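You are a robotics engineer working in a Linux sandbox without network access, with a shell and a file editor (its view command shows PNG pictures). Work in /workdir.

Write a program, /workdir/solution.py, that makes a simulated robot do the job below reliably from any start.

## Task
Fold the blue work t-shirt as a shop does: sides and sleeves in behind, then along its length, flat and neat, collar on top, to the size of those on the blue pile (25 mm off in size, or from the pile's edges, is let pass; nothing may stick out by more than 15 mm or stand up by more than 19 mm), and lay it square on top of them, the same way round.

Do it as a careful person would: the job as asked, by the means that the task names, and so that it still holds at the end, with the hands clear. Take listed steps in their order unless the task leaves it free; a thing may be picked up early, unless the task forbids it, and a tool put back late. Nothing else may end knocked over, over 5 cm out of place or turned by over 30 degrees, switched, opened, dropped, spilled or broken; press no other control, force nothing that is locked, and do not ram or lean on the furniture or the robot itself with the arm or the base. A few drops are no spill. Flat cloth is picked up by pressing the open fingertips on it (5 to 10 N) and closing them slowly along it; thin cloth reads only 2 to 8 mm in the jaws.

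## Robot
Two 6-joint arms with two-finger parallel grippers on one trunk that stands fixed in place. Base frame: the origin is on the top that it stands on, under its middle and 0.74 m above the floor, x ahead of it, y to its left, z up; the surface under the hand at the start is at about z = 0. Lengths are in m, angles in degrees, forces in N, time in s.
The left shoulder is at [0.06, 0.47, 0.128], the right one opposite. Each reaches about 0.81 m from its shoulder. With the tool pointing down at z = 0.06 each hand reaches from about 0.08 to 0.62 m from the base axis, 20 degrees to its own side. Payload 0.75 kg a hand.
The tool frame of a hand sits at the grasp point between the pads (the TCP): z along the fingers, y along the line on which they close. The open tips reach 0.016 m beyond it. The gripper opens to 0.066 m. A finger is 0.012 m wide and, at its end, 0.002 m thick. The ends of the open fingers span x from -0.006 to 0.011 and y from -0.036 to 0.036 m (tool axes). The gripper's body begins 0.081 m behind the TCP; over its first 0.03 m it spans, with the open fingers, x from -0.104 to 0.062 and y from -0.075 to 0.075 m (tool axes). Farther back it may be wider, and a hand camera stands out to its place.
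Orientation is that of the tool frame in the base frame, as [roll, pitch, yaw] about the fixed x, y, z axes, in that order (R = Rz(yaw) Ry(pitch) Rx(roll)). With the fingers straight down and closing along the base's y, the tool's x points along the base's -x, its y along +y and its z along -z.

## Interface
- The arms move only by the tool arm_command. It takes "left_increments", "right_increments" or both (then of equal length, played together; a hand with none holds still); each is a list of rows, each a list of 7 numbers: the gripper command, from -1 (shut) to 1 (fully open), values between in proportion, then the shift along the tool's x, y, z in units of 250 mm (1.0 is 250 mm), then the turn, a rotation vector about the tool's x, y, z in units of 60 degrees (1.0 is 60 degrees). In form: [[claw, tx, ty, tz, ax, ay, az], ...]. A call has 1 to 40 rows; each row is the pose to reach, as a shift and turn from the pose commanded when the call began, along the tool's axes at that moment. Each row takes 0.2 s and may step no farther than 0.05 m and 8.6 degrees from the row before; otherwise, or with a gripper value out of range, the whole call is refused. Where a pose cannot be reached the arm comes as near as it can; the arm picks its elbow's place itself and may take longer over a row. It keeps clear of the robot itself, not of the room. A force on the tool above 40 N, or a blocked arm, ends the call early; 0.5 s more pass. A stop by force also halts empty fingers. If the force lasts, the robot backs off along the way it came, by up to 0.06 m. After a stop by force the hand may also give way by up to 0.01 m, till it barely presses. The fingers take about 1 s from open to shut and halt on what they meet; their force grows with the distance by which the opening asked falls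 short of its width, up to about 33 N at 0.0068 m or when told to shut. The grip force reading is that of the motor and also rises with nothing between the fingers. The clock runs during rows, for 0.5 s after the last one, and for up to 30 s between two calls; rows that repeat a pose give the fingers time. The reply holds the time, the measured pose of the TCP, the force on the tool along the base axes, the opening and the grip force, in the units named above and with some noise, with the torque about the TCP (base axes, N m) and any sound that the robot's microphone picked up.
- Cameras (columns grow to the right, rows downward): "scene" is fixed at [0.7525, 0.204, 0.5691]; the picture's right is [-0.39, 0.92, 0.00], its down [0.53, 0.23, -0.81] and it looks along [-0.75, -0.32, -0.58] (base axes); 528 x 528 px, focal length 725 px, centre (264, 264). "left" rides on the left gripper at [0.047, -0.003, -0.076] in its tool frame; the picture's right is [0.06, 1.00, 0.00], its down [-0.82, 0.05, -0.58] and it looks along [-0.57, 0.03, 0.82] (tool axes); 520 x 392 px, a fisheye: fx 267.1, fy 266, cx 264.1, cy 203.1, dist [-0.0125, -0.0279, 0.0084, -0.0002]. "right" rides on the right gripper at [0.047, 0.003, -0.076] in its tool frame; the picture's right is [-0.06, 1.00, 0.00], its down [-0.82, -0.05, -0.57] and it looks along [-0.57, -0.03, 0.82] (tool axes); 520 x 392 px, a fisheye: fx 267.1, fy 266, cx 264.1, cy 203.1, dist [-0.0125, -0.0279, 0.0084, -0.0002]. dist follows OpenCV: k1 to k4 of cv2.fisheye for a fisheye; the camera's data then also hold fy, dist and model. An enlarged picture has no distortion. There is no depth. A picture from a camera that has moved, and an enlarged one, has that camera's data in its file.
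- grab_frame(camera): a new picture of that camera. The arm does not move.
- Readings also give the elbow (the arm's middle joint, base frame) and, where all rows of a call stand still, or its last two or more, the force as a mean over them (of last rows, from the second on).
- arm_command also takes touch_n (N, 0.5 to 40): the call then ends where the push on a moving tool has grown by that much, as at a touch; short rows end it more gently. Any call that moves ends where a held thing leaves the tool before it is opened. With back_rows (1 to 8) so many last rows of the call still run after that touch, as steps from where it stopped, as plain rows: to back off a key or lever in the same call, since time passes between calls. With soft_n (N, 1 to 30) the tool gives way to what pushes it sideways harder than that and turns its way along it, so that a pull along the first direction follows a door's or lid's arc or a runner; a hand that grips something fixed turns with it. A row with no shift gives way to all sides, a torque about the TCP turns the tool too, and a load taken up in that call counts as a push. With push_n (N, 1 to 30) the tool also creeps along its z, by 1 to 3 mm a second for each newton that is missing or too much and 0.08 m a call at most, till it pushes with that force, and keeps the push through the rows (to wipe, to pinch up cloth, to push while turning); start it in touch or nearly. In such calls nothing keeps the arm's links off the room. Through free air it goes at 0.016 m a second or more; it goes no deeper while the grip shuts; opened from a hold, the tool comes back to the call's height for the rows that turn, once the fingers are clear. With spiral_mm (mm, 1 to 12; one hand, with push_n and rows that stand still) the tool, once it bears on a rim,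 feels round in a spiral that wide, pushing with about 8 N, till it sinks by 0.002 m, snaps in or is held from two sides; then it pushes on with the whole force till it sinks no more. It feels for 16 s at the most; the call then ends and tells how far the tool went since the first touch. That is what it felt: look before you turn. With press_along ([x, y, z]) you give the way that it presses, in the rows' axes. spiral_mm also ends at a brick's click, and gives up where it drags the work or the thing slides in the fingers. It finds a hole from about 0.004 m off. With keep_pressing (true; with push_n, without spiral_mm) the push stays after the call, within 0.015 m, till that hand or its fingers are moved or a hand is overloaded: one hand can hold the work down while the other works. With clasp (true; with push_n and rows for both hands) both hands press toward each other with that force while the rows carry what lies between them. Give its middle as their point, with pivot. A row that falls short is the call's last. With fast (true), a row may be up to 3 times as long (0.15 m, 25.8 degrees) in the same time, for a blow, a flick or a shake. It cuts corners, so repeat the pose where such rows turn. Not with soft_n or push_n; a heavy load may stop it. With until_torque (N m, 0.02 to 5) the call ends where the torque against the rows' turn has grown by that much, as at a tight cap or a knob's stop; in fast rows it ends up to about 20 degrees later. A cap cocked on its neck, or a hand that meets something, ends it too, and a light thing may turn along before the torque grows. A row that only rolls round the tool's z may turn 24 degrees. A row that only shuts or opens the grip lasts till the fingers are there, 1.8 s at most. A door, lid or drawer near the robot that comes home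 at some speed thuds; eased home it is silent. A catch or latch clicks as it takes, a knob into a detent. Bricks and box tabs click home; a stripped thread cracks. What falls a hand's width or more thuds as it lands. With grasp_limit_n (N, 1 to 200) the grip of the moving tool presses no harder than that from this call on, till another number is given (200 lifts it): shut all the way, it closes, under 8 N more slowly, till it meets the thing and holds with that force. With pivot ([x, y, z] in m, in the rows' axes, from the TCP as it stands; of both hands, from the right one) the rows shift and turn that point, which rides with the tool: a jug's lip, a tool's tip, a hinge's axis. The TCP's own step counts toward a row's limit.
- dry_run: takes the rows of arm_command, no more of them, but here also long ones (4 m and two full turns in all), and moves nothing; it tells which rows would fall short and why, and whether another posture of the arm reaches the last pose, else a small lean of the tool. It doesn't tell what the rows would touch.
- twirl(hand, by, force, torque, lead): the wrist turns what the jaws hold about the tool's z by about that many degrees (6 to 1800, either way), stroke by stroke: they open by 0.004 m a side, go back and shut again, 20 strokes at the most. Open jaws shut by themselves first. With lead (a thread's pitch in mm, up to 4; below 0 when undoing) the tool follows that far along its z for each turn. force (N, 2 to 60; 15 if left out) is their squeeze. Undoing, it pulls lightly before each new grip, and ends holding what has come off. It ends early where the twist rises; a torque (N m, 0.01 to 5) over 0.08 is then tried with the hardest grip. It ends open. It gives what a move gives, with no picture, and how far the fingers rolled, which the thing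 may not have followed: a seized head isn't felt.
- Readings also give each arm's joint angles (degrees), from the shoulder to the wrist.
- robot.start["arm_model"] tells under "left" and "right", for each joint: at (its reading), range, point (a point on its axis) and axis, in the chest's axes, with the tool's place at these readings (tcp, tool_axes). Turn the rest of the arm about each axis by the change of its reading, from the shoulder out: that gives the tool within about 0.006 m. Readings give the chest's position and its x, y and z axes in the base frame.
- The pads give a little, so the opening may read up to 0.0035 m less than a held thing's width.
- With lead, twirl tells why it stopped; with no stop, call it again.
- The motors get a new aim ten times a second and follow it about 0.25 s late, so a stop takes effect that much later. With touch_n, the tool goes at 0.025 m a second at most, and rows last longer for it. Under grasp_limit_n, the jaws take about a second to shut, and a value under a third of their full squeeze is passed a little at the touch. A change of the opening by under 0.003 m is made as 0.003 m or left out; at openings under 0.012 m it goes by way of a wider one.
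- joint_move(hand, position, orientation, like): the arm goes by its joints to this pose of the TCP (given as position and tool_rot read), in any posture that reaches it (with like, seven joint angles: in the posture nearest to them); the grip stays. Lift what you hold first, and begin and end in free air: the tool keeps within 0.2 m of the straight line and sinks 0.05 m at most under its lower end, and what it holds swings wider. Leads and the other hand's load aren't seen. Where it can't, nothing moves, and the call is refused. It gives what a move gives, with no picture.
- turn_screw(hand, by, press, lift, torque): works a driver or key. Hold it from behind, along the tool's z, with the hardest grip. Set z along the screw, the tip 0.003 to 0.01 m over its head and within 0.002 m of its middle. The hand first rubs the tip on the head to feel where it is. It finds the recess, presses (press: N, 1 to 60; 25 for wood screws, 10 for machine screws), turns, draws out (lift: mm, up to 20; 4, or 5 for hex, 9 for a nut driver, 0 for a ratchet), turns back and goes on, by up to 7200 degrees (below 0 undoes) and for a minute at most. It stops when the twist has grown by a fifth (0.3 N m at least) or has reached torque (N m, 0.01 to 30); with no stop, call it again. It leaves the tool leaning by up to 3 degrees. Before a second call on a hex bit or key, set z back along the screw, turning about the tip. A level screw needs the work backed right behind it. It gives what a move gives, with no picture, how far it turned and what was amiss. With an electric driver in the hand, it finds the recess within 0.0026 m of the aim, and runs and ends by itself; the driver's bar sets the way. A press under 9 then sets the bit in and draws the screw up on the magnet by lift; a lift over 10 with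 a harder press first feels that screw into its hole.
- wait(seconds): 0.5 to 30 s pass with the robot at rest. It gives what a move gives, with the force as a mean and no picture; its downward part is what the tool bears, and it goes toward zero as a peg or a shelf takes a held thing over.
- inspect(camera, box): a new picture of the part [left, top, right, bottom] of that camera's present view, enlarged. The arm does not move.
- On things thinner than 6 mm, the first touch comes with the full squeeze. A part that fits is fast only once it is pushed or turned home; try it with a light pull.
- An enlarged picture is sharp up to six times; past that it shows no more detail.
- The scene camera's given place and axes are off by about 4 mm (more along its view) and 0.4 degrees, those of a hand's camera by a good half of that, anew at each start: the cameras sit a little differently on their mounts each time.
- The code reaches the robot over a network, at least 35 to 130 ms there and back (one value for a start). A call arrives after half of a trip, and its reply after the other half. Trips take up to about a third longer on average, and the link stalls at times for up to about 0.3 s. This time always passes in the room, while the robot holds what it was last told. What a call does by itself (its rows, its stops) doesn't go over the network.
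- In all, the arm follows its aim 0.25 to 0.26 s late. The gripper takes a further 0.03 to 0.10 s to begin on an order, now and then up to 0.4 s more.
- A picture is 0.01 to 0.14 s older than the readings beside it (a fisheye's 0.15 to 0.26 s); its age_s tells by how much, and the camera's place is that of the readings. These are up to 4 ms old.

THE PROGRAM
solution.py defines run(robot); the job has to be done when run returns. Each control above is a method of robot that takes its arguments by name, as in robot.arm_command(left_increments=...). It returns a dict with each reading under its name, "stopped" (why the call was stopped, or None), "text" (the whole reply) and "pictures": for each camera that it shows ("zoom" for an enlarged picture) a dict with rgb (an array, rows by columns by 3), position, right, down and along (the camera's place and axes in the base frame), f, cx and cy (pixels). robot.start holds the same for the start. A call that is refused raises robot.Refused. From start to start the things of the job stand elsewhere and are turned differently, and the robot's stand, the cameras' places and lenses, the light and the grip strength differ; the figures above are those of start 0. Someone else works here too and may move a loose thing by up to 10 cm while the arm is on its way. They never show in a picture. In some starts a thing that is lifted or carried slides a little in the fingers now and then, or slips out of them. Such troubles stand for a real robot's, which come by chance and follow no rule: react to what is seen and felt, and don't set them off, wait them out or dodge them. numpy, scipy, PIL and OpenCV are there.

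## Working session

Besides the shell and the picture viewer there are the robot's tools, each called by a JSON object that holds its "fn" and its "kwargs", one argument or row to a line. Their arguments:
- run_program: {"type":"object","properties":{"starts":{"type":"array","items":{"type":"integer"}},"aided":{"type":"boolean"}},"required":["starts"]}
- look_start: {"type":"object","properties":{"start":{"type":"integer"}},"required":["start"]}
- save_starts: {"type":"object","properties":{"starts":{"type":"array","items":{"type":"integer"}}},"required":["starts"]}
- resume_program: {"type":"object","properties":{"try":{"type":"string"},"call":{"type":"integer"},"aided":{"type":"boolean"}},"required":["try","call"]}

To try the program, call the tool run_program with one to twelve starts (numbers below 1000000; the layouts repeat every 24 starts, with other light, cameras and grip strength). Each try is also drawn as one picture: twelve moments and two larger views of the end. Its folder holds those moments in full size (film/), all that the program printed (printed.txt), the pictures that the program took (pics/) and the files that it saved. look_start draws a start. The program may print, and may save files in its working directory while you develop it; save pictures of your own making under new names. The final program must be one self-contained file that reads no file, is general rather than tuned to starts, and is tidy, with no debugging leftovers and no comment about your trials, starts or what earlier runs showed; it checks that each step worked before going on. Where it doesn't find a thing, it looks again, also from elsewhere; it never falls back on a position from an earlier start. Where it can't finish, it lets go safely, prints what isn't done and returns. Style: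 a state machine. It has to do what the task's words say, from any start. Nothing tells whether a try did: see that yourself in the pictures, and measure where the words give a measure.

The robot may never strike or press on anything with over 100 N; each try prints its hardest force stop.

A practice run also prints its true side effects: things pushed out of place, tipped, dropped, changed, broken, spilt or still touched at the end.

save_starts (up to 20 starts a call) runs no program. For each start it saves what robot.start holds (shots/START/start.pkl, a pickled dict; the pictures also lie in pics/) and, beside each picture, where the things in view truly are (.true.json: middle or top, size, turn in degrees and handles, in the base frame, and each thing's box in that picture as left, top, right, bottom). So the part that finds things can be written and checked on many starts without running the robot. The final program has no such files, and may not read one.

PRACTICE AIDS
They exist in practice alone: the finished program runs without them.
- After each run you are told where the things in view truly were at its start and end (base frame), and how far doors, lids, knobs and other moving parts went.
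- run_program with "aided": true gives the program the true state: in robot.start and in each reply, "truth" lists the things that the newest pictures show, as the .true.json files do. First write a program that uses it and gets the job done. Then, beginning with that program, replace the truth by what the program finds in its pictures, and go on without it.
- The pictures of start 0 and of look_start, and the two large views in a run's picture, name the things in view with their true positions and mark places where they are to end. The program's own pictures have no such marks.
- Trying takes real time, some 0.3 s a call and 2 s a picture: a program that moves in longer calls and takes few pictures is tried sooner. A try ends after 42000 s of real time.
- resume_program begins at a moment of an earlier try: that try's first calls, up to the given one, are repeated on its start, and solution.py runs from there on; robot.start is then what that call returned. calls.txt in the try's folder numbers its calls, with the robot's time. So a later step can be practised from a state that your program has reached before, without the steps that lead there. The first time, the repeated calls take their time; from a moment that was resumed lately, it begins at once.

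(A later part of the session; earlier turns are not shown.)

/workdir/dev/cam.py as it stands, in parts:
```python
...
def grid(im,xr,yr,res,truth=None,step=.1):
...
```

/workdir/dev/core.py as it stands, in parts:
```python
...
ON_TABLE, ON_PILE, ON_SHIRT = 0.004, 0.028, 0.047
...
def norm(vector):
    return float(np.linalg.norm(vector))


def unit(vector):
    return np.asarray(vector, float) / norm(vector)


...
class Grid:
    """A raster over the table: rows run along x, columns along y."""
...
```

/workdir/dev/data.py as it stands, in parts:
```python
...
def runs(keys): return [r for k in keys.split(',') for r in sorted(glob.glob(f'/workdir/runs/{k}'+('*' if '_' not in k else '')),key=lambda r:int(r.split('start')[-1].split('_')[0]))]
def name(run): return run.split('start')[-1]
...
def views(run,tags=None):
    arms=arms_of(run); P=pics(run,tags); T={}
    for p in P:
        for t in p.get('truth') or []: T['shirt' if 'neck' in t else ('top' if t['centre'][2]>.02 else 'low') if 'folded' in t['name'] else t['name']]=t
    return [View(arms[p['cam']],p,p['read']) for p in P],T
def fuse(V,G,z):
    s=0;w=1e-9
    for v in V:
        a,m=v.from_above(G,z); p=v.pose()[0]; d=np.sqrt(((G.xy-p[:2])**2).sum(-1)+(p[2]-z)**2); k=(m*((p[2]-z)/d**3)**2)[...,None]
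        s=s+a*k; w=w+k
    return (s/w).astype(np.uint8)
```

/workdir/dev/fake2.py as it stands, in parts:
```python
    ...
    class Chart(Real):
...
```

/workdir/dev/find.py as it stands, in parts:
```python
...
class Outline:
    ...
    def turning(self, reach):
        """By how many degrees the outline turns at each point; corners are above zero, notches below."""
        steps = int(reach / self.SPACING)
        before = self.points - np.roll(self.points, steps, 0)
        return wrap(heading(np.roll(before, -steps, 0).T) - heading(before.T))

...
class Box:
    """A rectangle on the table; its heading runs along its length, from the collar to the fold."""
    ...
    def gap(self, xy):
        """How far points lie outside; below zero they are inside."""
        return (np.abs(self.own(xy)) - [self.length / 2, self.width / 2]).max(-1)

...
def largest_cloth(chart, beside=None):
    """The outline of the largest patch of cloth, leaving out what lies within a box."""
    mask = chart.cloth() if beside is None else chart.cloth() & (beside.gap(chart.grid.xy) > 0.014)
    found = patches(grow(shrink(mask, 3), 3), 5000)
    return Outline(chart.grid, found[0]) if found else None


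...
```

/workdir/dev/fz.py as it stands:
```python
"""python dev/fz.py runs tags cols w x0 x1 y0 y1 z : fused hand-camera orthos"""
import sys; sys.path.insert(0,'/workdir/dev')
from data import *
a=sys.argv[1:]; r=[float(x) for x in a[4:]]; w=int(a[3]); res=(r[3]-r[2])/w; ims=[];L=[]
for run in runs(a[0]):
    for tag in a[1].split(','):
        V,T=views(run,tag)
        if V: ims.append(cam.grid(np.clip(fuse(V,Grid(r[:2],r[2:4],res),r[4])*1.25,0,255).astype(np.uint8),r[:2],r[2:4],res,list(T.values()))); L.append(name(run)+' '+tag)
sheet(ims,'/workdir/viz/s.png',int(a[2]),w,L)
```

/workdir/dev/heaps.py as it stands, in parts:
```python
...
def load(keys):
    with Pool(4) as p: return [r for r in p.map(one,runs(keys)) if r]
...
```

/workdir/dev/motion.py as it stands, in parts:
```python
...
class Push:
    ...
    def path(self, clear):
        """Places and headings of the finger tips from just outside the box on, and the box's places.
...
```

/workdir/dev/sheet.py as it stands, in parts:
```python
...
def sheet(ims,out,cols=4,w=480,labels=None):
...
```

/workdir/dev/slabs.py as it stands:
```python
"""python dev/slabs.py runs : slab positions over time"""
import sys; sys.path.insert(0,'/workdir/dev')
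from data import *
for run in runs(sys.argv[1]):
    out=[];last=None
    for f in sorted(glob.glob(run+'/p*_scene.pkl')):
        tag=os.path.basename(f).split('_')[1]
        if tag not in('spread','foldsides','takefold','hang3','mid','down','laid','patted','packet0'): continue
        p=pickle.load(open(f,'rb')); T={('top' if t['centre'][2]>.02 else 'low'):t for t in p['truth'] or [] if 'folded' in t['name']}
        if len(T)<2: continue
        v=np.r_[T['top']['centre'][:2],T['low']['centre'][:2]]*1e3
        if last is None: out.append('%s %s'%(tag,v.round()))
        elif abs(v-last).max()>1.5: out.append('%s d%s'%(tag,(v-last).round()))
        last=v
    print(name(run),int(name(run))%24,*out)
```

{"fn": "run_program", "kwargs": {
  "starts": [740,741,742,743,744,745,746,747,748,749,750,751],
  "aided": true
}}

```text
start 740: the program ran to its end; ended at 318 s after 188 calls; force stops 0; side effects: none; picture: runs/051_start740/film.png
truly, at the start (base frame, m): blue work t-shirt middle [0.25, -0.03, 0.021], its own corners (two of the hem, then the upper outer ends) [[0.435, 0.189, 0.012], [0.396, 0.03, 0.002], [0.215, -0.215, 0.008], [0.255, 0.044, 0.035]], the middle of its top edge [0.25, -0.231, 0.002], 23% lying open; folded blue work t-shirt middle [0.36, 0.464, 0.029], turned 89.0 degrees; folded blue work t-shirt middle [0.343, 0.463, 0.009], turned 86.0 degrees
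truly, at the end (base frame, m): blue work t-shirt middle [0.377, 0.466, 0.05], its own corners (two of the hem, then the upper outer ends) [[0.238, 0.404, 0.046], [0.235, 0.492, 0.048], [0.269, 0.489, 0.052], [0.286, 0.411, 0.049]], the middle of its top edge [0.205, 0.449, 0.041], 29% lying open; folded blue work t-shirt middle [0.364, 0.47, 0.029], turned 93.0 degrees; folded blue work t-shirt middle [0.347, 0.461, 0.009], turned 93.0 degrees
The shirt measures 378 x 287 mm; its edges lie up to 6 mm and its print 7 mm from the pile's.
Done.

start 741: the program ran to its end; ended at 319 s after 183 calls; force stops 0; side effects: none; picture: runs/051_start741/film.png
truly, at the start (base frame, m): blue work t-shirt middle [0.374, 0.018, 0.021], its own corners (two of the hem, then the upper outer ends) [[0.578, 0.22, 0.012], [0.524, 0.065, 0.002], [0.323, -0.164, 0.008], [0.386, 0.091, 0.035]], the middle of its top edge [0.356, -0.182, 0.002], 23% lying open
truly, at the end (base frame, m): blue work t-shirt middle [0.391, 0.563, 0.05], its own corners (two of the hem, then the upper outer ends) [[0.25, 0.494, 0.044], [0.267, 0.602, 0.044], [0.281, 0.579, 0.045], [0.29, 0.569, 0.059]], the middle of its top edge [0.212, 0.595, 0.041], 29% lying open; folded blue work t-shirt middle [0.375, 0.557, 0.029], turned 85.0 degrees; folded blue work t-shirt middle [0.36, 0.565, 0.009], turned 84.0 degrees
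The shirt measures 376 x 295 mm; its edges lie up to 8 mm and its print 20 mm from the pile's.
Done.

start 742: the program ran to its end; ended at 342 s after 208 calls; force stops 0; side effects: none; picture: runs/051_start742/film.png
truly, at the start (base frame, m): blue work t-shirt middle [0.408, -0.001, 0.021], its own corners (two of the hem, then the upper outer ends) [[0.596, 0.216, 0.012], [0.554, 0.057, 0.002], [0.372, -0.186, 0.008], [0.414, 0.073, 0.035]], the middle of its top edge [0.406, -0.202, 0.002], 23% lying open; folded blue work t-shirt middle [0.356, 0.535, 0.029], turned 90.0 degrees
truly, at the end (base frame, m): blue work t-shirt middle [0.356, 0.548, 0.052], its own corners (two of the hem, then the upper outer ends) [[0.218, 0.532, 0.047], [0.238, 0.56, 0.049], [0.244, 0.53, 0.05], [0.282, 0.52, 0.057]], the middle of its top edge [0.169, 0.536, 0.028], 28% lying open; folded blue work t-shirt middle [0.372, 0.539, 0.029], turned 96.0 degrees; folded blue work t-shirt middle [0.355, 0.533, 0.009], turned 94.0 degrees
The shirt measures 379 x 304 mm; its edges lie up to 21 mm and its print 12 mm from the pile's.
Done.

start 743: the program ran to its end; ended at 96 s after 71 calls; force stops 0; side effects: none; picture: runs/051_start743/film.png
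truly, at the start (base frame, m): blue work t-shirt middle [0.361, -0.145, 0.021], its own corners (two of the hem, then the upper outer ends) [[0.605, 0.006, 0.012], [0.517, -0.133, 0.002], [0.27, -0.31, 0.008], [0.389, -0.076, 0.035]], the middle of its top edge [0.298, -0.335, 0.002], 23% lying open; folded blue work t-shirt middle [0.329, 0.21, 0.029], turned 81.0 degrees; folded blue work t-shirt middle [0.313, 0.21, 0.009], turned 79.0 degrees
truly, at the end (base frame, m): blue work t-shirt middle [0.353, -0.136, 0.022], its own corners (two of the hem, then the upper outer ends) [[0.581, -0.008, 0.013], [0.479, -0.074, 0.002], [0.27, -0.31, 0.008], [0.383, -0.059, 0.041]], the middle of its top edge [0.297, -0.335, 0.002], 20% lying open; folded blue work t-shirt middle [0.376, 0.208, 0.029], turned 82.0 degrees; folded blue work t-shirt middle [0.354, 0.209, 0.009], turned 79.0 degrees
Stopped: the shirt's shoulder or corner was not found
Not done: folding the shirt and laying it on the pile; putting the pile back in its place

start 744: the program ran to its end; ended at 328 s after 196 calls; force stops 0; side effects: none; picture: runs/051_start744/film.png
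truly, at the start (base frame, m): blue work t-shirt middle [0.36, -0.041, 0.021], its own corners (two of the hem, then the upper outer ends) [[0.582, 0.14, 0.012], [0.514, -0.009, 0.002], [0.292, -0.217, 0.008], [0.379, 0.031, 0.035]], the middle of its top edge [0.323, -0.238, 0.002], 23% lying open; folded blue work t-shirt middle [0.388, 0.42, 0.029], turned 89.0 degrees; folded blue work t-shirt middle [0.372, 0.419, 0.009], turned 86.0 degrees
truly, at the end (base frame, m): blue work t-shirt middle [0.4, 0.432, 0.05], its own corners (two of the hem, then the upper outer ends) [[0.254, 0.388, 0.047], [0.256, 0.466, 0.048], [0.308, 0.459, 0.052], [0.304, 0.449, 0.061]], the middle of its top edge [0.224, 0.44, 0.041], 29% lying open; folded blue work t-shirt middle [0.386, 0.431, 0.029], turned 88.0 degrees; folded blue work t-shirt middle [0.368, 0.425, 0.009], turned 87.0 degrees
The shirt measures 369 x 295 mm; its edges lie up to 9 mm and its print 5 mm from the pile's.
Done.

start 745: the program ran to its end; ended at 346 s after 200 calls; force stops 0; side effects: none; picture: runs/051_start745/film.png
truly, at the start (base frame, m): blue work t-shirt middle [0.394, -0.159, 0.021], its own corners (two of the hem, then the upper outer ends) [[0.595, 0.046, 0.012], [0.543, -0.11, 0.002], [0.345, -0.341, 0.008], [0.405, -0.085, 0.035]], the middle of its top edge [0.379, -0.359, 0.002], 23% lying open
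truly, at the end (base frame, m): blue work t-shirt middle [0.399, 0.456, 0.051], its own corners (two of the hem, then the upper outer ends) [[0.259, 0.38, 0.049], [0.246, 0.505, 0.044], [0.306, 0.462, 0.044], [0.309, 0.455, 0.053]], the middle of its top edge [0.222, 0.452, 0.041], 27% lying open; folded blue work t-shirt middle [0.386, 0.453, 0.029], turned 91.0 degrees; folded blue work t-shirt middle [0.368, 0.445, 0.009], turned 91.0 degrees
The shirt measures 367 x 298 mm; its edges lie up to 9 mm and its print 6 mm from the pile's.
Done.

start 746: the program ran to its end; ended at 282 s after 178 calls; force stops 0; side effects: none; picture: runs/051_start746/film.png
truly, at the start (base frame, m): blue work t-shirt middle [0.35, -0.206, 0.021], its own corners (two of the hem, then the upper outer ends) [[0.51, 0.032, 0.012], [0.488, -0.131, 0.002], [0.335, -0.394, 0.008], [0.347, -0.131, 0.035]], the middle of its top edge [0.371, -0.405, 0.002], 23% lying open; folded blue work t-shirt middle [0.347, 0.246, 0.029], turned 102.0 degrees; folded blue work t-shirt middle [0.334, 0.234, 0.009], turned 100.0 degrees
truly, at the end (base frame, m): blue work t-shirt middle [0.361, 0.259, 0.051], its own corners (two of the hem, then the upper outer ends) [[0.211, 0.18, 0.046], [0.225, 0.288, 0.056], [0.271, 0.277, 0.058], [0.278, 0.2, 0.053]], the middle of its top edge [0.188, 0.241, 0.041], 28% lying open; folded blue work t-shirt middle [0.345, 0.25, 0.029], turned 94.0 degrees; folded blue work t-shirt middle [0.333, 0.246, 0.009], turned 93.0 degrees
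The shirt measures 367 x 290 mm; its edges lie up to 6 mm and its print 1 mm from the pile's.
Done.

start 747: the program ran to its end; ended at 309 s after 187 calls; force stops 0; side effects: none; picture: runs/051_start747/film.png
truly, at the start (base frame, m): blue work t-shirt middle [0.333, -0.264, 0.021], its own corners (two of the hem, then the upper outer ends) [[0.562, -0.092, 0.012], [0.488, -0.238, 0.002], [0.258, -0.437, 0.008], [0.354, -0.193, 0.035]], the middle of its top edge [0.288, -0.46, 0.002], 23% lying open; folded blue work t-shirt middle [0.358, 0.295, 0.029], turned 103.0 degrees; folded blue work t-shirt middle [0.346, 0.283, 0.009], turned 100.0 degrees
truly, at the end (base frame, m): blue work t-shirt middle [0.384, 0.296, 0.05], its own corners (two of the hem, then the upper outer ends) [[0.234, 0.2, 0.045], [0.23, 0.325, 0.051], [0.3, 0.309, 0.05], [0.29, 0.304, 0.056]], the middle of its top edge [0.214, 0.3, 0.041], 28% lying open; folded blue work t-shirt middle [0.377, 0.298, 0.029], turned 93.0 degrees; folded blue work t-shirt middle [0.365, 0.287, 0.009], turned 93.0 degrees
The shirt measures 359 x 291 mm; its edges lie up to 8 mm and its print 5 mm from the pile's.
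Done.

start 748: the program ran to its end; ended at 301 s after 181 calls; force stops 0; side effects: none; picture: runs/051_start748/film.png
truly, at the start (base frame, m): blue work t-shirt middle [0.377, 0.007, 0.021], its own corners (two of the hem, then the upper outer ends) [[0.539, 0.243, 0.012], [0.516, 0.081, 0.002], [0.361, -0.181, 0.008], [0.374, 0.081, 0.035]], the middle of its top edge [0.396, -0.193, 0.002], 23% lying open
truly, at the end (base frame, m): blue work t-shirt middle [0.399, 0.563, 0.05], its own corners (two of the hem, then the upper outer ends) [[0.259, 0.464, 0.046], [0.251, 0.606, 0.045], [0.302, 0.547, 0.046], [0.316, 0.591, 0.053]], the middle of its top edge [0.221, 0.572, 0.041], 28% lying open; folded blue work t-shirt middle [0.39, 0.558, 0.029], turned 88.0 degrees; folded blue work t-shirt middle [0.37, 0.556, 0.009], turned 88.0 degrees
The shirt measures 368 x 298 mm; its edges lie up to 3 mm and its print 11 mm from the pile's.
Done.

start 749: the program ran to its end; ended at 332 s after 197 calls; force stops 0; side effects: none; picture: runs/051_start749/film.png
truly, at the start (base frame, m): blue work t-shirt middle [0.324, -0.014, 0.021], its own corners (two of the hem, then the upper outer ends) [[0.427, 0.254, 0.012], [0.442, 0.091, 0.002], [0.353, -0.2, 0.008], [0.305, 0.058, 0.035]], the middle of its top edge [0.39, -0.203, 0.002], 23% lying open
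truly, at the end (base frame, m): blue work t-shirt middle [0.39, 0.576, 0.05], its own corners (two of the hem, then the upper outer ends) [[0.255, 0.517, 0.048], [0.239, 0.634, 0.045], [0.294, 0.598, 0.044], [0.305, 0.539, 0.047]], the middle of its top edge [0.209, 0.589, 0.041], 29% lying open; folded blue work t-shirt middle [0.372, 0.578, 0.029], turned 88.0 degrees; folded blue work t-shirt middle [0.354, 0.576, 0.009], turned 88.0 degrees
The shirt measures 375 x 292 mm; its edges lie up to 6 mm and its print 6 mm from the pile's.
Done.

start 750: the program ran to its end; ended at 322 s after 184 calls; force stops 0; side effects: none; picture: runs/051_start750/film.png
truly, at the start (base frame, m): blue work t-shirt middle [0.307, -0.012, 0.021], its own corners (two of the hem, then the upper outer ends) [[0.547, 0.145, 0.012], [0.464, 0.004, 0.002], [0.221, -0.179, 0.008], [0.333, 0.058, 0.035]], the middle of its top edge [0.249, -0.204, 0.002], 23% lying open
truly, at the end (base frame, m): blue work t-shirt middle [0.382, 0.472, 0.05], its own corners (two of the hem, then the upper outer ends) [[0.235, 0.425, 0.049], [0.215, 0.519, 0.044], [0.297, 0.496, 0.045], [0.306, 0.44, 0.049]], the middle of its top edge [0.209, 0.475, 0.041], 27% lying open; folded blue work t-shirt middle [0.36, 0.457, 0.029], turned 89.0 degrees; folded blue work t-shirt middle [0.345, 0.449, 0.009], turned 90.0 degrees
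The shirt measures 371 x 284 mm; its edges lie up to 7 mm and its print 9 mm from the pile's.
Done.

start 751: the program ran to its end; ended at 327 s after 193 calls; force stops 0; side effects: none; picture: runs/051_start751/film.png
truly, at the start (base frame, m): blue work t-shirt middle [0.324, -0.201, 0.021], its own corners (two of the hem, then the upper outer ends) [[0.496, 0.028, 0.012], [0.466, -0.133, 0.002], [0.3, -0.389, 0.008], [0.325, -0.127, 0.035]], the middle of its top edge [0.335, -0.402, 0.002], 23% lying open; folded blue work t-shirt middle [0.292, 0.234, 0.029], turned 81.0 degrees; folded blue work t-shirt middle [0.276, 0.234, 0.009], turned 79.0 degrees
truly, at the end (base frame, m): blue work t-shirt middle [0.333, 0.23, 0.05], its own corners (two of the hem, then the upper outer ends) [[0.197, 0.122, 0.045], [0.186, 0.244, 0.046], [0.243, 0.202, 0.045], [0.251, 0.217, 0.06]], the middle of its top edge [0.163, 0.216, 0.041], 28% lying open; folded blue work t-shirt middle [0.317, 0.222, 0.029], turned 97.0 degrees; folded blue work t-shirt middle [0.306, 0.212, 0.009], turned 95.0 degrees
The shirt measures 374 x 297 mm; its edges lie up to 10 mm and its print 7 mm from the pile's.
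Done.
```

```bash
cd /workdir; for r in runs/051_*; do echo == ${r#*start} $(grep -c "## pull_hem" $r/log.txt) $(grep -c "\] ridge" $r/log.txt) $(grep -E "REL" $r/log.txt | sed -E 's/.*REL (\w+) .*top (.*)/\1:\2/' | tr '\n' ' '); grep -E "REL (laid|end)" $r/log.txt | sed -e 's/slab.* N /N /' | cut -c1-200; done; python dev/pz.py 051; python dev/slabs.py 051 | grep " d\["; sed -n '/## pile/,$p' runs/051_start743/log.txt | cut -c1-170
```

```text
== 740 0 0 laid:0.08 packet0:0.07 rolls:0.07 final:0.069 end:0.069
   REL laid N (-157,-16) M (13,-3) own (-130,-58) (-127,25) (-94,23) (-81,-54) quad (182,-126) (165,126) (-157,133) (-133,-148) top 0.08
   REL end N (-159,-12) M (12,-4) own (-129,-59) (-127,28) (-93,23) (-80,-54) quad (179,-131) (169,125) (-162,132) (-140,-148) top 0.069
== 741 0 0 laid:0.078 packet0:0.076 rolls:0.076 final:0.073 end:0.073
   REL laid N (-164,23) M (15,8) own (-119,-70) (-111,33) (-93,10) (-85,5) quad (183,-107) (184,124) (-148,162) (-147,-131) top 0.078
   REL end N (-165,23) M (15,7) own (-119,-73) (-111,35) (-95,13) (-85,4) quad (179,131) (-153,158) (-143,-135) (181,-112) top 0.073
== 742 1 2 laid:0.09 packet0:0.084 packet1:0.079 rolls:0.079 final:0.08 end:0.08
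   REL laid N (-182,16) M (15,8) own (-128,6) (-105,32) (-98,0) (-58,-9) quad (169,-138) (164,121) (-129,141) (-127,-126) top 0.09
   REL end N (-202,18) M (-14,10) own (-153,9) (-131,34) (-128,4) (-91,-9) quad (136,-138) (130,124) (-165,152) (-148,-140) top 0.08
== 743 0 0
== 744 0 0 laid:0.077 packet0:0.075 rolls:0.075 final:0.07 end:0.07
   REL laid N (-163,0) M (14,0) own (-130,-50) (-132,26) (-80,21) (-84,11) quad (173,-133) (170,131) (-157,140) (-129,-161) top 0.077
   REL end N (-162,3) M (13,1) own (-130,-47) (-131,30) (-78,25) (-82,15) quad (170,-135) (171,132) (-153,145) (-130,-157) top 0.07
== 745 0 0 laid:0.086 packet0:0.076 packet1:0.076 rolls:0.073 final:0.073 end:0.073
   REL laid N (-162,3) M (14,1) own (-129,-67) (-137,53) (-76,8) (-77,2) quad (169,-125) (169,130) (-154,134) (-134,-149) top 0.086
   REL end N (-163,1) M (13,2) own (-128,-70) (-139,54) (-79,10) (-76,3) quad (165,-124) (168,137) (-153,138) (-128,-153) top 0.073
== 746 0 0 laid:0.08 packet0:0.074 rolls:0.074 final:0.073 end:0.073
   REL laid N (-156,6) M (16,8) own (-138,-58) (-115,46) (-71,32) (-74,-45) quad (178,-113) (175,138) (-151,138) (-125,-138) top 0.08
   REL end N (-157,1) M (16,7) own (-138,-60) (-117,46) (-71,32) (-70,-45) quad (179,-116) (175,141) (-151,139) (-123,-143) top 0.073
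== 747 0 0 laid:0.076 packet0:0.071 packet1:0.072 rolls:0.072 final:0.07 end:0.07
   REL laid N (-162,6) M (7,-4) own (-148,-91) (-145,30) (-75,12) (-85,8) quad (165,-129) (166,123) (-146,135) (-142,-149) top 0.076
   REL end N (-162,10) M (6,-2) own (-147,-90) (-145,34) (-76,15) (-86,10) quad (163,-131) (161,128) (-146,142) (-141,-146) top 0.07
== 748 0 0 laid:0.081 packet0:0.074 rolls:0.07 final:0.07 end:0.07
   REL laid N (-166,4) M (10,3) own (-124,-97) (-140,39) (-89,-13) (-75,27) quad (176,-116) (165,128) (-168,129) (-144,-132) top 0.081
   REL end N (-169,8) M (8,5) own (-127,-98) (-140,43) (-87,-14) (-75,30) quad (172,-119) (164,135) (-168,142) (-143,-136) top 0.07
== 749 0 0 laid:0.075 packet0:0.069 packet1:0.071 rolls:0.07 final:0.069 end:0.069
   REL laid N (-163,-4) M (18,-4) own (-117,-73) (-134,47) (-78,15) (-68,-48) quad (187,-124) (175,124) (-163,125) (-143,-143) top 0.075
   REL end N (-163,5) M (18,-1) own (-114,-65) (-134,51) (-78,17) (-65,-41) quad (185,-125) (173,132) (-159,141) (-141,-140) top 0.069
== 750 0 0 laid:0.076 packet0:0.071 rolls:0.071 final:0.071 end:0.071
   REL laid N (-150,16) M (23,12) own (-123,-34) (-144,59) (-62,35) (-50,-17) quad (181,-120) (175,133) (-147,139) (-125,-125) top 0.076
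   REL end N (-151,15) M (21,15) own (-124,-34) (-146,59) (-63,37) (-53,-17) quad (182,-116) (167,144) (-149,148) (-127,-127) top 0.071
== 751 0 0 laid:0.078 packet0:0.075 rolls:0.075 final:0.071 end:0.071
   REL laid N (-151,13) M (19,6) own (-127,-83) (-125,36) (-74,-12) (-63,0) quad (187,-117) (174,138) (-145,146) (-130,-136) top 0.078
   REL end N (-153,12) M (16,5) own (-131,-84) (-127,37) (-75,-10) (-66,3) quad (180,-123) (173,137) (-151,145) (-130,-144) top 0.071
740 L+0.64>0.31 z8 r-0 F0 sh1>-9 | L+0.33>0.27 z12 r-0 F9 sh-9>-6 | R-0.07>0.15 z12 r0 F2 sh-6>7 | L+0.10>0.32 z12 r0 F0 sh7>9
741 L+0.73>0.40 z10 r-0 F-1 sh15>-8 | L+0.42>0.27 z10 r-0 F1 sh-8>-6 | R-0.08>0.15 z4 r0 F2 sh-6>-10 | L+0.11>0.40 z8 r1 F-3 sh-10>-8
742 L+0.71>0.38 z18 r-0 F2 sh4>-6 | L+0.40>0.27 z11 r-1 F3 sh-6>-7 | R-0.08>0.14 z9 r0 F4 sh-7>5 | L+0.09>0.39 z7 r1 F-3 sh5>6
743 
744 L+0.59>0.27 z12 r-0 F1 sh1>-9 | R-0.07>0.15 z15 r-0 F5 sh-9>7 | L+0.11>0.28 z13 r0 F2 sh7>6
745 L+0.62>0.29 z9 r-1 F0 sh2>-5 | L+0.32>0.26 z11 r-0 F2 sh-5>-7 | R-0.08>0.15 z10 r0 F4 sh-7>4 | L+0.09>0.30 z15 r0 F2 sh4>8
746 L+0.43>0.27 z12 r-0 F1 sh12>-9 | R-0.07>0.11 z9 r1 F2 sh-9>4
747 L+0.47>0.26 z6 r-0 F0 sh12>-7 | R-0.08>0.15 z11 r0 F4 sh-7>11
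748 L+0.74>0.42 z9 r-1 F0 sh12>-11 | L+0.44>0.27 z9 r-0 F1 sh-11>-9 | R-0.07>0.15 z11 r0 F4 sh-9>3 | L+0.10>0.41 z14 r0 F7 sh3>2
749 L+0.78>0.45 z10 r-0 F0 sh14>-8 | L+0.47>0.27 z10 r-0 F1 sh-8>-8 | R-0.08>0.15 z11 r0 F4 sh-8>3 | L+0.09>0.43 z15 r-0 F9 sh3>2
750 L+0.62>0.30 z12 r-0 F2 sh15>-8 | L+0.32>0.27 z12 r-0 F5 sh-8>-8 | R-0.07>0.15 z10 r0 F3 sh-8>7 | L+0.13>0.31 z13 r0 F2 sh7>8
751 L+0.41>0.26 z15 r0 F9 sh0>-8 | R-0.06>0.12 z17 r-0 F3 sh-8>18 | L+0.46>0.37 z12 r-0 F1 sh18>13 | R+0.03>0.12 z14 r0 F3 sh13>12 | L+0.46>0.39 z12 r-0 F0 sh12>10
748 4 spread [366. 113. 352. 122.] laid d[4. 0. 0. 0.]
## pile {'centre': [0.337, 0.209], 'heading': -8.022, 'length': 0.348, 'width': 0.275} -0.82
## advance_pile
[31 t=50.1 real=140] advancepile L[0.115 0.184 0.057] F[ 1 -2  4] w0.0660 
[32 t=52.3 real=158] advancepile L[0.181 0.182 0.035] F[-4  6  3] w0.0660 
[33 t=53.9 real=160] advancepile L[0.148 0.193 0.171] F[-1  0 -5] w0.0660 
## plan [0.362 0.209] -6.056
[34 t=56.4 real=162] plan L[0.461 0.301 0.305] F[-11   5  -9] w0.0660 
## advance_pile
## slide_heap
[36 t=61.3 real=168] slideheap R[ 0.488 -0.09   0.046] F[2 1 3] w0.0400 
[37 t=63.1 real=202] slideheap R[ 0.45  -0.03   0.019] F[ -7 -11   4] w0.0400 
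[38 t=64.1 real=223] slideheap R[ 0.437 -0.031  0.063] F[ 1  0 -4] w0.0400 
[39 t=65.8 real=235] slideheap R[ 0.434 -0.033  0.223] F[4 6 0] w0.0400 
[40 t=68.1 real=236] slideheap L[0.28  0.123 0.304] F[-7  9 -8] w0.0660 R[ 0.408 -0.238  0.299] F[10  6  5] w0.0660 
[43 t=70.2 real=239] slideheap R[ 0.347 -0.423  0.307] F[7 1 6] w0.0660 
[45 t=72.4 real=241] slideheap R[ 0.399 -0.177  0.3  ] F[-10 -10  -9] w0.0660 
[47 t=74.0 real=243] slideheap L[0.222 0.177 0.345] F[ 5 -9  6] w0.0660 R[ 0.344 -0.234  0.34 ] F[7 8 7] w0.0660 
[50 t=76.2 real=246] slideheap L[0.221 0.179 0.342] F[ 3 -7  4] w0.0660 R[ 0.402 -0.361  0.342] F[-6 -1 -6] w0.0660 
[53 t=77.7 real=248] slideheap R[ 0.407 -0.422  0.344] F[11  2  8] w0.0660 
[55 t=79.8 real=250] slideheap L[0.278 0.066 0.233] F[-6 10 -5] w0.0660 R[ 0.403 -0.487  0.231] F[10  0  4] w0.0660 
[58 t=82.1 real=253] slideheap L[0.463 0.185 0.235] F[-13   8  -8] w0.0660 R[ 0.341 -0.244  0.232] F[-6 -6 -5] w0.0660 
[61 t=84.9 real=256] slideheap L[0.219 0.004 0.231] F[-6 13 -7] w0.0660 R[ 0.516 -0.539  0.23 ] F[-13   1  -6] w0.0660 
[64 t=87.2 real=259] slideheap R[ 0.517 -0.298  0.23 ] F[-13  -5  -7] w0.0660 
[66 t=89.4 real=261] slideheap R[ 0.52  -0.541  0.232] F[-13   2  -6] w0.0660 
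[68 t=91.3 real=263] slideheap R[ 0.341 -0.488  0.231] F[ 7 -1  2] w0.0660 
[70 t=92.6 real=265] slideheap L[0.219 0.004 0.259] F[-5 15 -7] w0.0660 R[ 0.338 -0.489  0.261] F[-6  0 -4] w0.0660 
[71 t=95.5 real=267] slideheap L[0.318 0.42  0.31 ] F[ 3  0 -2] w0.0660 R[ 0.324 -0.426  0.312] F[-2  0 -4] w0.0660 
```

```bash
cd /workdir; python dev/fz.py 051_start743,051_start747,044_start734,044_start737 survey,slideheap 4 450 .2 .66 -.48 .16 .004
```

```text
(no output)
```

View /workdir/viz/s.png

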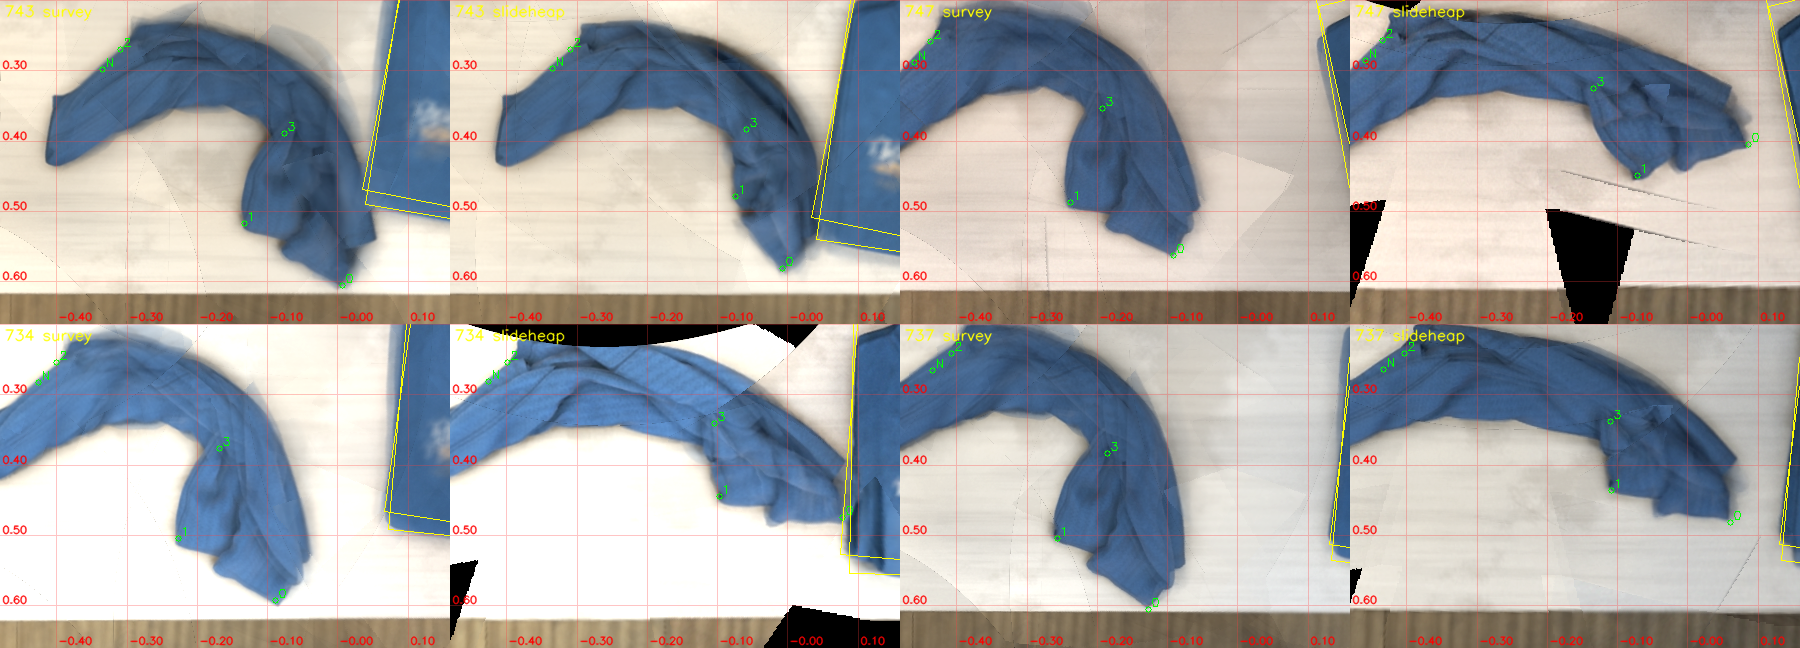

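```bash
cd /workdir; cat > /tmp/sl.py <<'E'
import sys,re,ast; sys.path.insert(0,'/workdir/dev')
from data import *
ims=[];Lb=[]
for run in runs('036,037,038,044,051'):
    L=open(run+'/log.txt').read()
    f=sorted(glob.glob(run+'/s*_slide_heap.pk'))
    if not f:
        a=pickle.load(open(sorted(glob.glob(run+'/s*_pick_up.pk'))[0],'rb'))[0]; r=norm(a['corner']-[.06,.47])
        if r>.69: print(name(run),int(name(run))%24,'direct r %.3f'%r,L.count('## pick_up'))
        continue
    a,b=pickle.load(open(f[0],'rb'))[:2]; P=Box(**b['pile']); V,T=views(run,'slideheap'); h=largest_cloth(Chart(V[:3],ON_TABLE),P); H1=np.array(T['shirt']['own_corners'][1][:2])
    h0=largest_cloth(Chart(views(run,'survey')[0],ON_TABLE),Box(**b['home']))
    d=np.linalg.norm(h.points-H1,axis=1); t=h.turning(.024); k=np.flatnonzero(d<.02); way=unit([.06,.47]-a['corner']); r0=norm(a['corner']-[.06,.47]); e=a['corner']+way*(r0-.68)
    print(name(run),int(name(run))%24,'r0 %.3f r1 %.3f'%(r0,norm(H1-[.06,.47])),'gap0 %.3f'%P.gap(h0.points).min(),'turn',t[k].max().round() if len(k) else None,'exp err',((H1-e)*1e3).round(),'pickups',L.count('## pick_up'),len(f))
    if int(name(run))%24 in(23,14):
        r=[.33,.62,-.2,.1]; res=.3/450; ims.append(cam.grid(np.clip(fuse(V,Grid(r[:2],r[2:],res),.004)*1.3,0,255).astype(np.uint8),r[:2],r[2:],res,list(T.values()))); Lb.append(name(run))
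sheet(ims,'/workdir/viz/s2.png',5,380,Lb)
E
python /tmp/sl.py; python dev/fz.py 051_start742 up,pullhem,turn,squareup0,squareup1,checkfold 3 600 .1 .66 -.46 .46 .02; sed -n '/## pull_hem/,/## laid/p' runs/051_start742/log.txt | cut -c1-190 | grep -v "w0.06.*w0.06"; grep "## packet\|## final" runs/051_start742/log.txt
```

```text
665 17 r0 0.851 r1 0.692 gap0 0.216 turn 51.0 exp err [28.  3.] pickups 1 1
671 23 r0 0.755 r1 0.696 gap0 0.014 turn 65.0 exp err [ -2. -22.] pickups 1 1
673 1 r0 0.753 r1 0.699 gap0 0.237 turn 68.0 exp err [23. -5.] pickups 1 1
674 2 r0 0.737 r1 0.685 gap0 0.078 turn 52.0 exp err [ 7. -1.] pickups 1 1
675 3 r0 0.828 r1 0.676 gap0 0.233 turn 49.0 exp err [27. 22.] pickups 1 1
679 7 direct r 0.720 1
683 11 direct r 0.713 1
685 13 r0 0.751 r1 0.690 gap0 0.184 turn 54.0 exp err [11. -5.] pickups 1 1
686 14 r0 0.829 r1 0.685 gap0 0.118 turn 64.0 exp err [ 9. -0.] pickups 1 1
689 17 r0 0.850 r1 0.690 gap0 0.215 turn 63.0 exp err [23.  3.] pickups 1 1
695 23 r0 0.756 r1 0.689 gap0 0.014 turn 64.0 exp err [ -5. -15.] pickups 1 1
697 1 r0 0.753 r1 0.689 gap0 0.235 turn 57.0 exp err [ 9. -4.] pickups 1 1
698 2 r0 0.737 r1 0.686 gap0 0.078 turn 61.0 exp err [ 7. -2.] pickups 1 1
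699 3 r0 0.827 r1 0.683 gap0 0.232 turn 52.0 exp err [23. 12.] pickups 1 1
731 11 direct r 0.712 1
733 13 r0 0.751 r1 0.692 gap0 0.184 turn 62.0 exp err [15. -5.] pickups 1 1
734 14 r0 0.829 r1 0.686 gap0 0.138 turn 60.0 exp err [13.  2.] pickups 3 1
737 17 r0 0.852 r1 0.690 gap0 0.213 turn 60.0 exp err [22.  1.] pickups 1 1
743 23 r0 0.758 r1 0.687 gap0 -0.004 turn 20.0 exp err [ 2. -7.] pickups 0 1
745 1 r0 0.753 r1 0.692 gap0 0.234 turn 69.0 exp err [15. -3.] pickups 1 1
746 2 r0 0.737 r1 0.687 gap0 0.076 turn 56.0 exp err [ 7. -4.] pickups 1 1
747 3 r0 0.829 r1 0.667 gap0 0.233 turn 79.0 exp err [36. 39.] pickups 1 1
751 7 direct r 0.723 1
## pull_hem
[79 t=126.3 real=1078] pullhem L[0.527 0.376 0.049] F[ 0 -1  3] w0.0129 
[80 t=127.8 real=1088] pullhem L[0.56  0.38  0.019] F[-10   1   9] w0.0129 
[81 t=128.8 real=1098] pullhem L[0.558 0.383 0.065] F[ 1 -1 -5] w0.0129 
[82 t=130.2 real=1103] pullhem L[0.56  0.385 0.243] F[-13   3  -6] w0.0129 
[89 t=135.4 real=1108] pullhem L[0.472 0.359 0.3  ] F[-11   3  -7] w0.0661 
## fold_sides
   truth foldsides own [[0.565, 0.395, 0.011], [0.215, 0.416, 0.011], [0.221, -0.068, 0.001], [0.547, -0.08, 0.001]] N [0.297, -0.225, 0.002] open 0.68 top 0.071 corners [[0.565, 0.395, 0.01
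## side [ 0.427 -0.197] [0.455 0.375]
[92 t=139.1 real=1110] side L[0.463 0.371 0.048] F[0 0 4] w0.0448 R[ 0.431 -0.196  0.045] F[1 1 3] w0.0448 
[93 t=140.2 real=1117] side L[0.467 0.371 0.018] F[-1  0 21] w0.0452 R[ 0.432 -0.195  0.018] F[ 0  0 16] w0.0452 
[94 t=145.8 real=1206] side L[0.468 0.371 0.018] F[-3  0 16] w0.0030 R[ 0.431 -0.192  0.018] F[-3 -2 13] w0.0034 
[95 t=147.2 real=1226] side L[0.46  0.358 0.132] F[ 2 -1 -5] w0.0027 R[ 0.45  -0.243  0.131] F[ 1  2 -5] w0.0034 
[96 t=151.0 real=1265] side L[0.366 0.203 0.551] F[-1  1  2] w0.0027 R[ 0.371 -0.429  0.543] F[ 5  3 12] w0.0030 
## hang2
   truth hang2 own [[0.392, 0.198, 0.454], [0.388, 0.142, 0.167], [0.368, -0.321, 0.068], [0.444, -0.323, 0.359]] N [0.381, -0.459, 0.408] open 0.15 top 0.549 corners [[0.373, -0.474, 0.488]
[98 t=154.4 real=1299] hang2 L[0.203 0.196 0.308] F[ 4 -9  4] w0.0027 R[ 0.187 -0.433  0.303] F[4 2 4] w0.0030 
## turn
   truth turn own [[0.223, 0.206, 0.212], [0.298, 0.124, 0.041], [0.357, -0.309, 0.001], [0.265, -0.329, 0.117]] N [0.19, -0.466, 0.166] open 0.35 top 0.307 corners [[0.425, 0.112, 0.054], [
[100 t=158.1 real=1349] turn L[0.456 0.189 0.065] F[-8  5  2] w0.0027 R[ 0.46 -0.42  0.03] F[-8 -1  1] w0.0030 
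[101 t=159.3 real=1364] turn L[0.459 0.188 0.066] F[-2  2  2] w0.0296 R[ 0.461 -0.42   0.03 ] F[-3  0  1] w0.0300 
[102 t=160.5 real=1366] turn L[0.473 0.193 0.169] F[ 0  0 -5] w0.0296 R[ 0.474 -0.427  0.136] F[ 1  1 -6] w0.0300 
[109 t=166.9 real=1372] turn R[ 0.405 -0.178  0.307] F[-11  -8  -9] w0.0661 
## take_fold
   truth takefold own [[0.379, 0.199, 0.041], [0.299, 0.123, 0.041], [0.357, -0.31, 0.001], [0.335, -0.328, 0.011]] N [0.342, -0.47, 0.003] open 0.51 top 0.063 corners [[0.468, -0.434, 0.021
## strip {'centre': [0.334, -0.31], 'heading': 89.77, 'length': 0.355, 'width': 0.268} {'centre': [0.371, 0.111], 'heading': 1.86, 'length': 0.355, 'width': 0.284} [ 0.335 -0.115]
[118 t=182.6 real=1578] strip L[ 0.273 -0.128  0.025] F[ 0 -1 16] w0.0065 R[ 0.408 -0.117  0.018] F[-2 -2 20] w0.0046 
[119 t=184.2 real=1609] strip L[ 0.266 -0.118  0.065] F[ 2 -4 -5] w0.0046 R[ 0.402 -0.118  0.067] F[ 2  1 -5] w0.0042 
## lifted
[120 t=185.9 real=1649] lifted L[ 0.269 -0.121  0.049] F[-2 17 -1] w0.0046 R[ 0.404 -0.115  0.045] F[1 2 3] w0.0042 
[123 t=191.0 real=1768] ridge L[ 0.269 -0.122  0.025] F[ 1 -9  6] w0.0065 R[ 0.404 -0.116  0.02 ] F[-5 -4  4] w0.0042 
## lay_on_pile
[124 t=197.9 real=1913] layonpile L[0.165 0.164 0.361] F[ 4 -7  4] w0.0061 R[0.161 0.037 0.364] F[-4 -7 -6] w0.0038 
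## hang3
   truth hang3 own [[0.205, 0.101, 0.071], [0.155, 0.125, 0.099], [0.145, 0.104, 0.114], [0.152, 0.094, 0.156]] N [0.131, 0.106, 0.024] open 0.09 top 0.393 corners [[0.223, 0.188, 0.099], [0
[127 t=200.8 real=1975] hang3 L[0.347 0.177 0.181] F[-1 -1  1] w0.0061 R[0.348 0.04  0.181] F[-6 -7 -2] w0.0038 
## mid
[128 t=203.1 real=2026] mid L[0.5   0.179 0.064] F[-8  3  8] w0.0068 R[0.501 0.049 0.065] F[-14 -11   3] w0.0038 
## down
[129 t=204.1 real=2052] down L[0.504 0.184 0.062] F[-6  2  3] w0.0236 R[0.509 0.044 0.065] F[-4 -4  2] w0.0239 
[130 t=205.9 real=2089] down L[0.554 0.183 0.13 ] F[14 -6 -1] w0.0236 R[0.545 0.049 0.13 ] F[-2 -1 -3] w0.0239 
## laid
## packet {'pile': [0.371, 0.111], 'size': [0.376, 0.296], 'off_size': 0.004, 'off_edges': 0.007, 'off_print': 0.024, 'shift': [0.028, 0.005]}
## packet {'pile': [0.371, 0.111], 'size': [0.38, 0.303], 'off_size': 0.011, 'off_edges': 0.021, 'off_print': 0.014, 'shift': [-0.008, 0.001]}
## final {'pile': [0.371, 0.111], 'size': [0.379, 0.304], 'off_size': 0.012, 'off_edges': 0.021, 'off_print': 0.012, 'shift': [-0.006, 0.002]}
```

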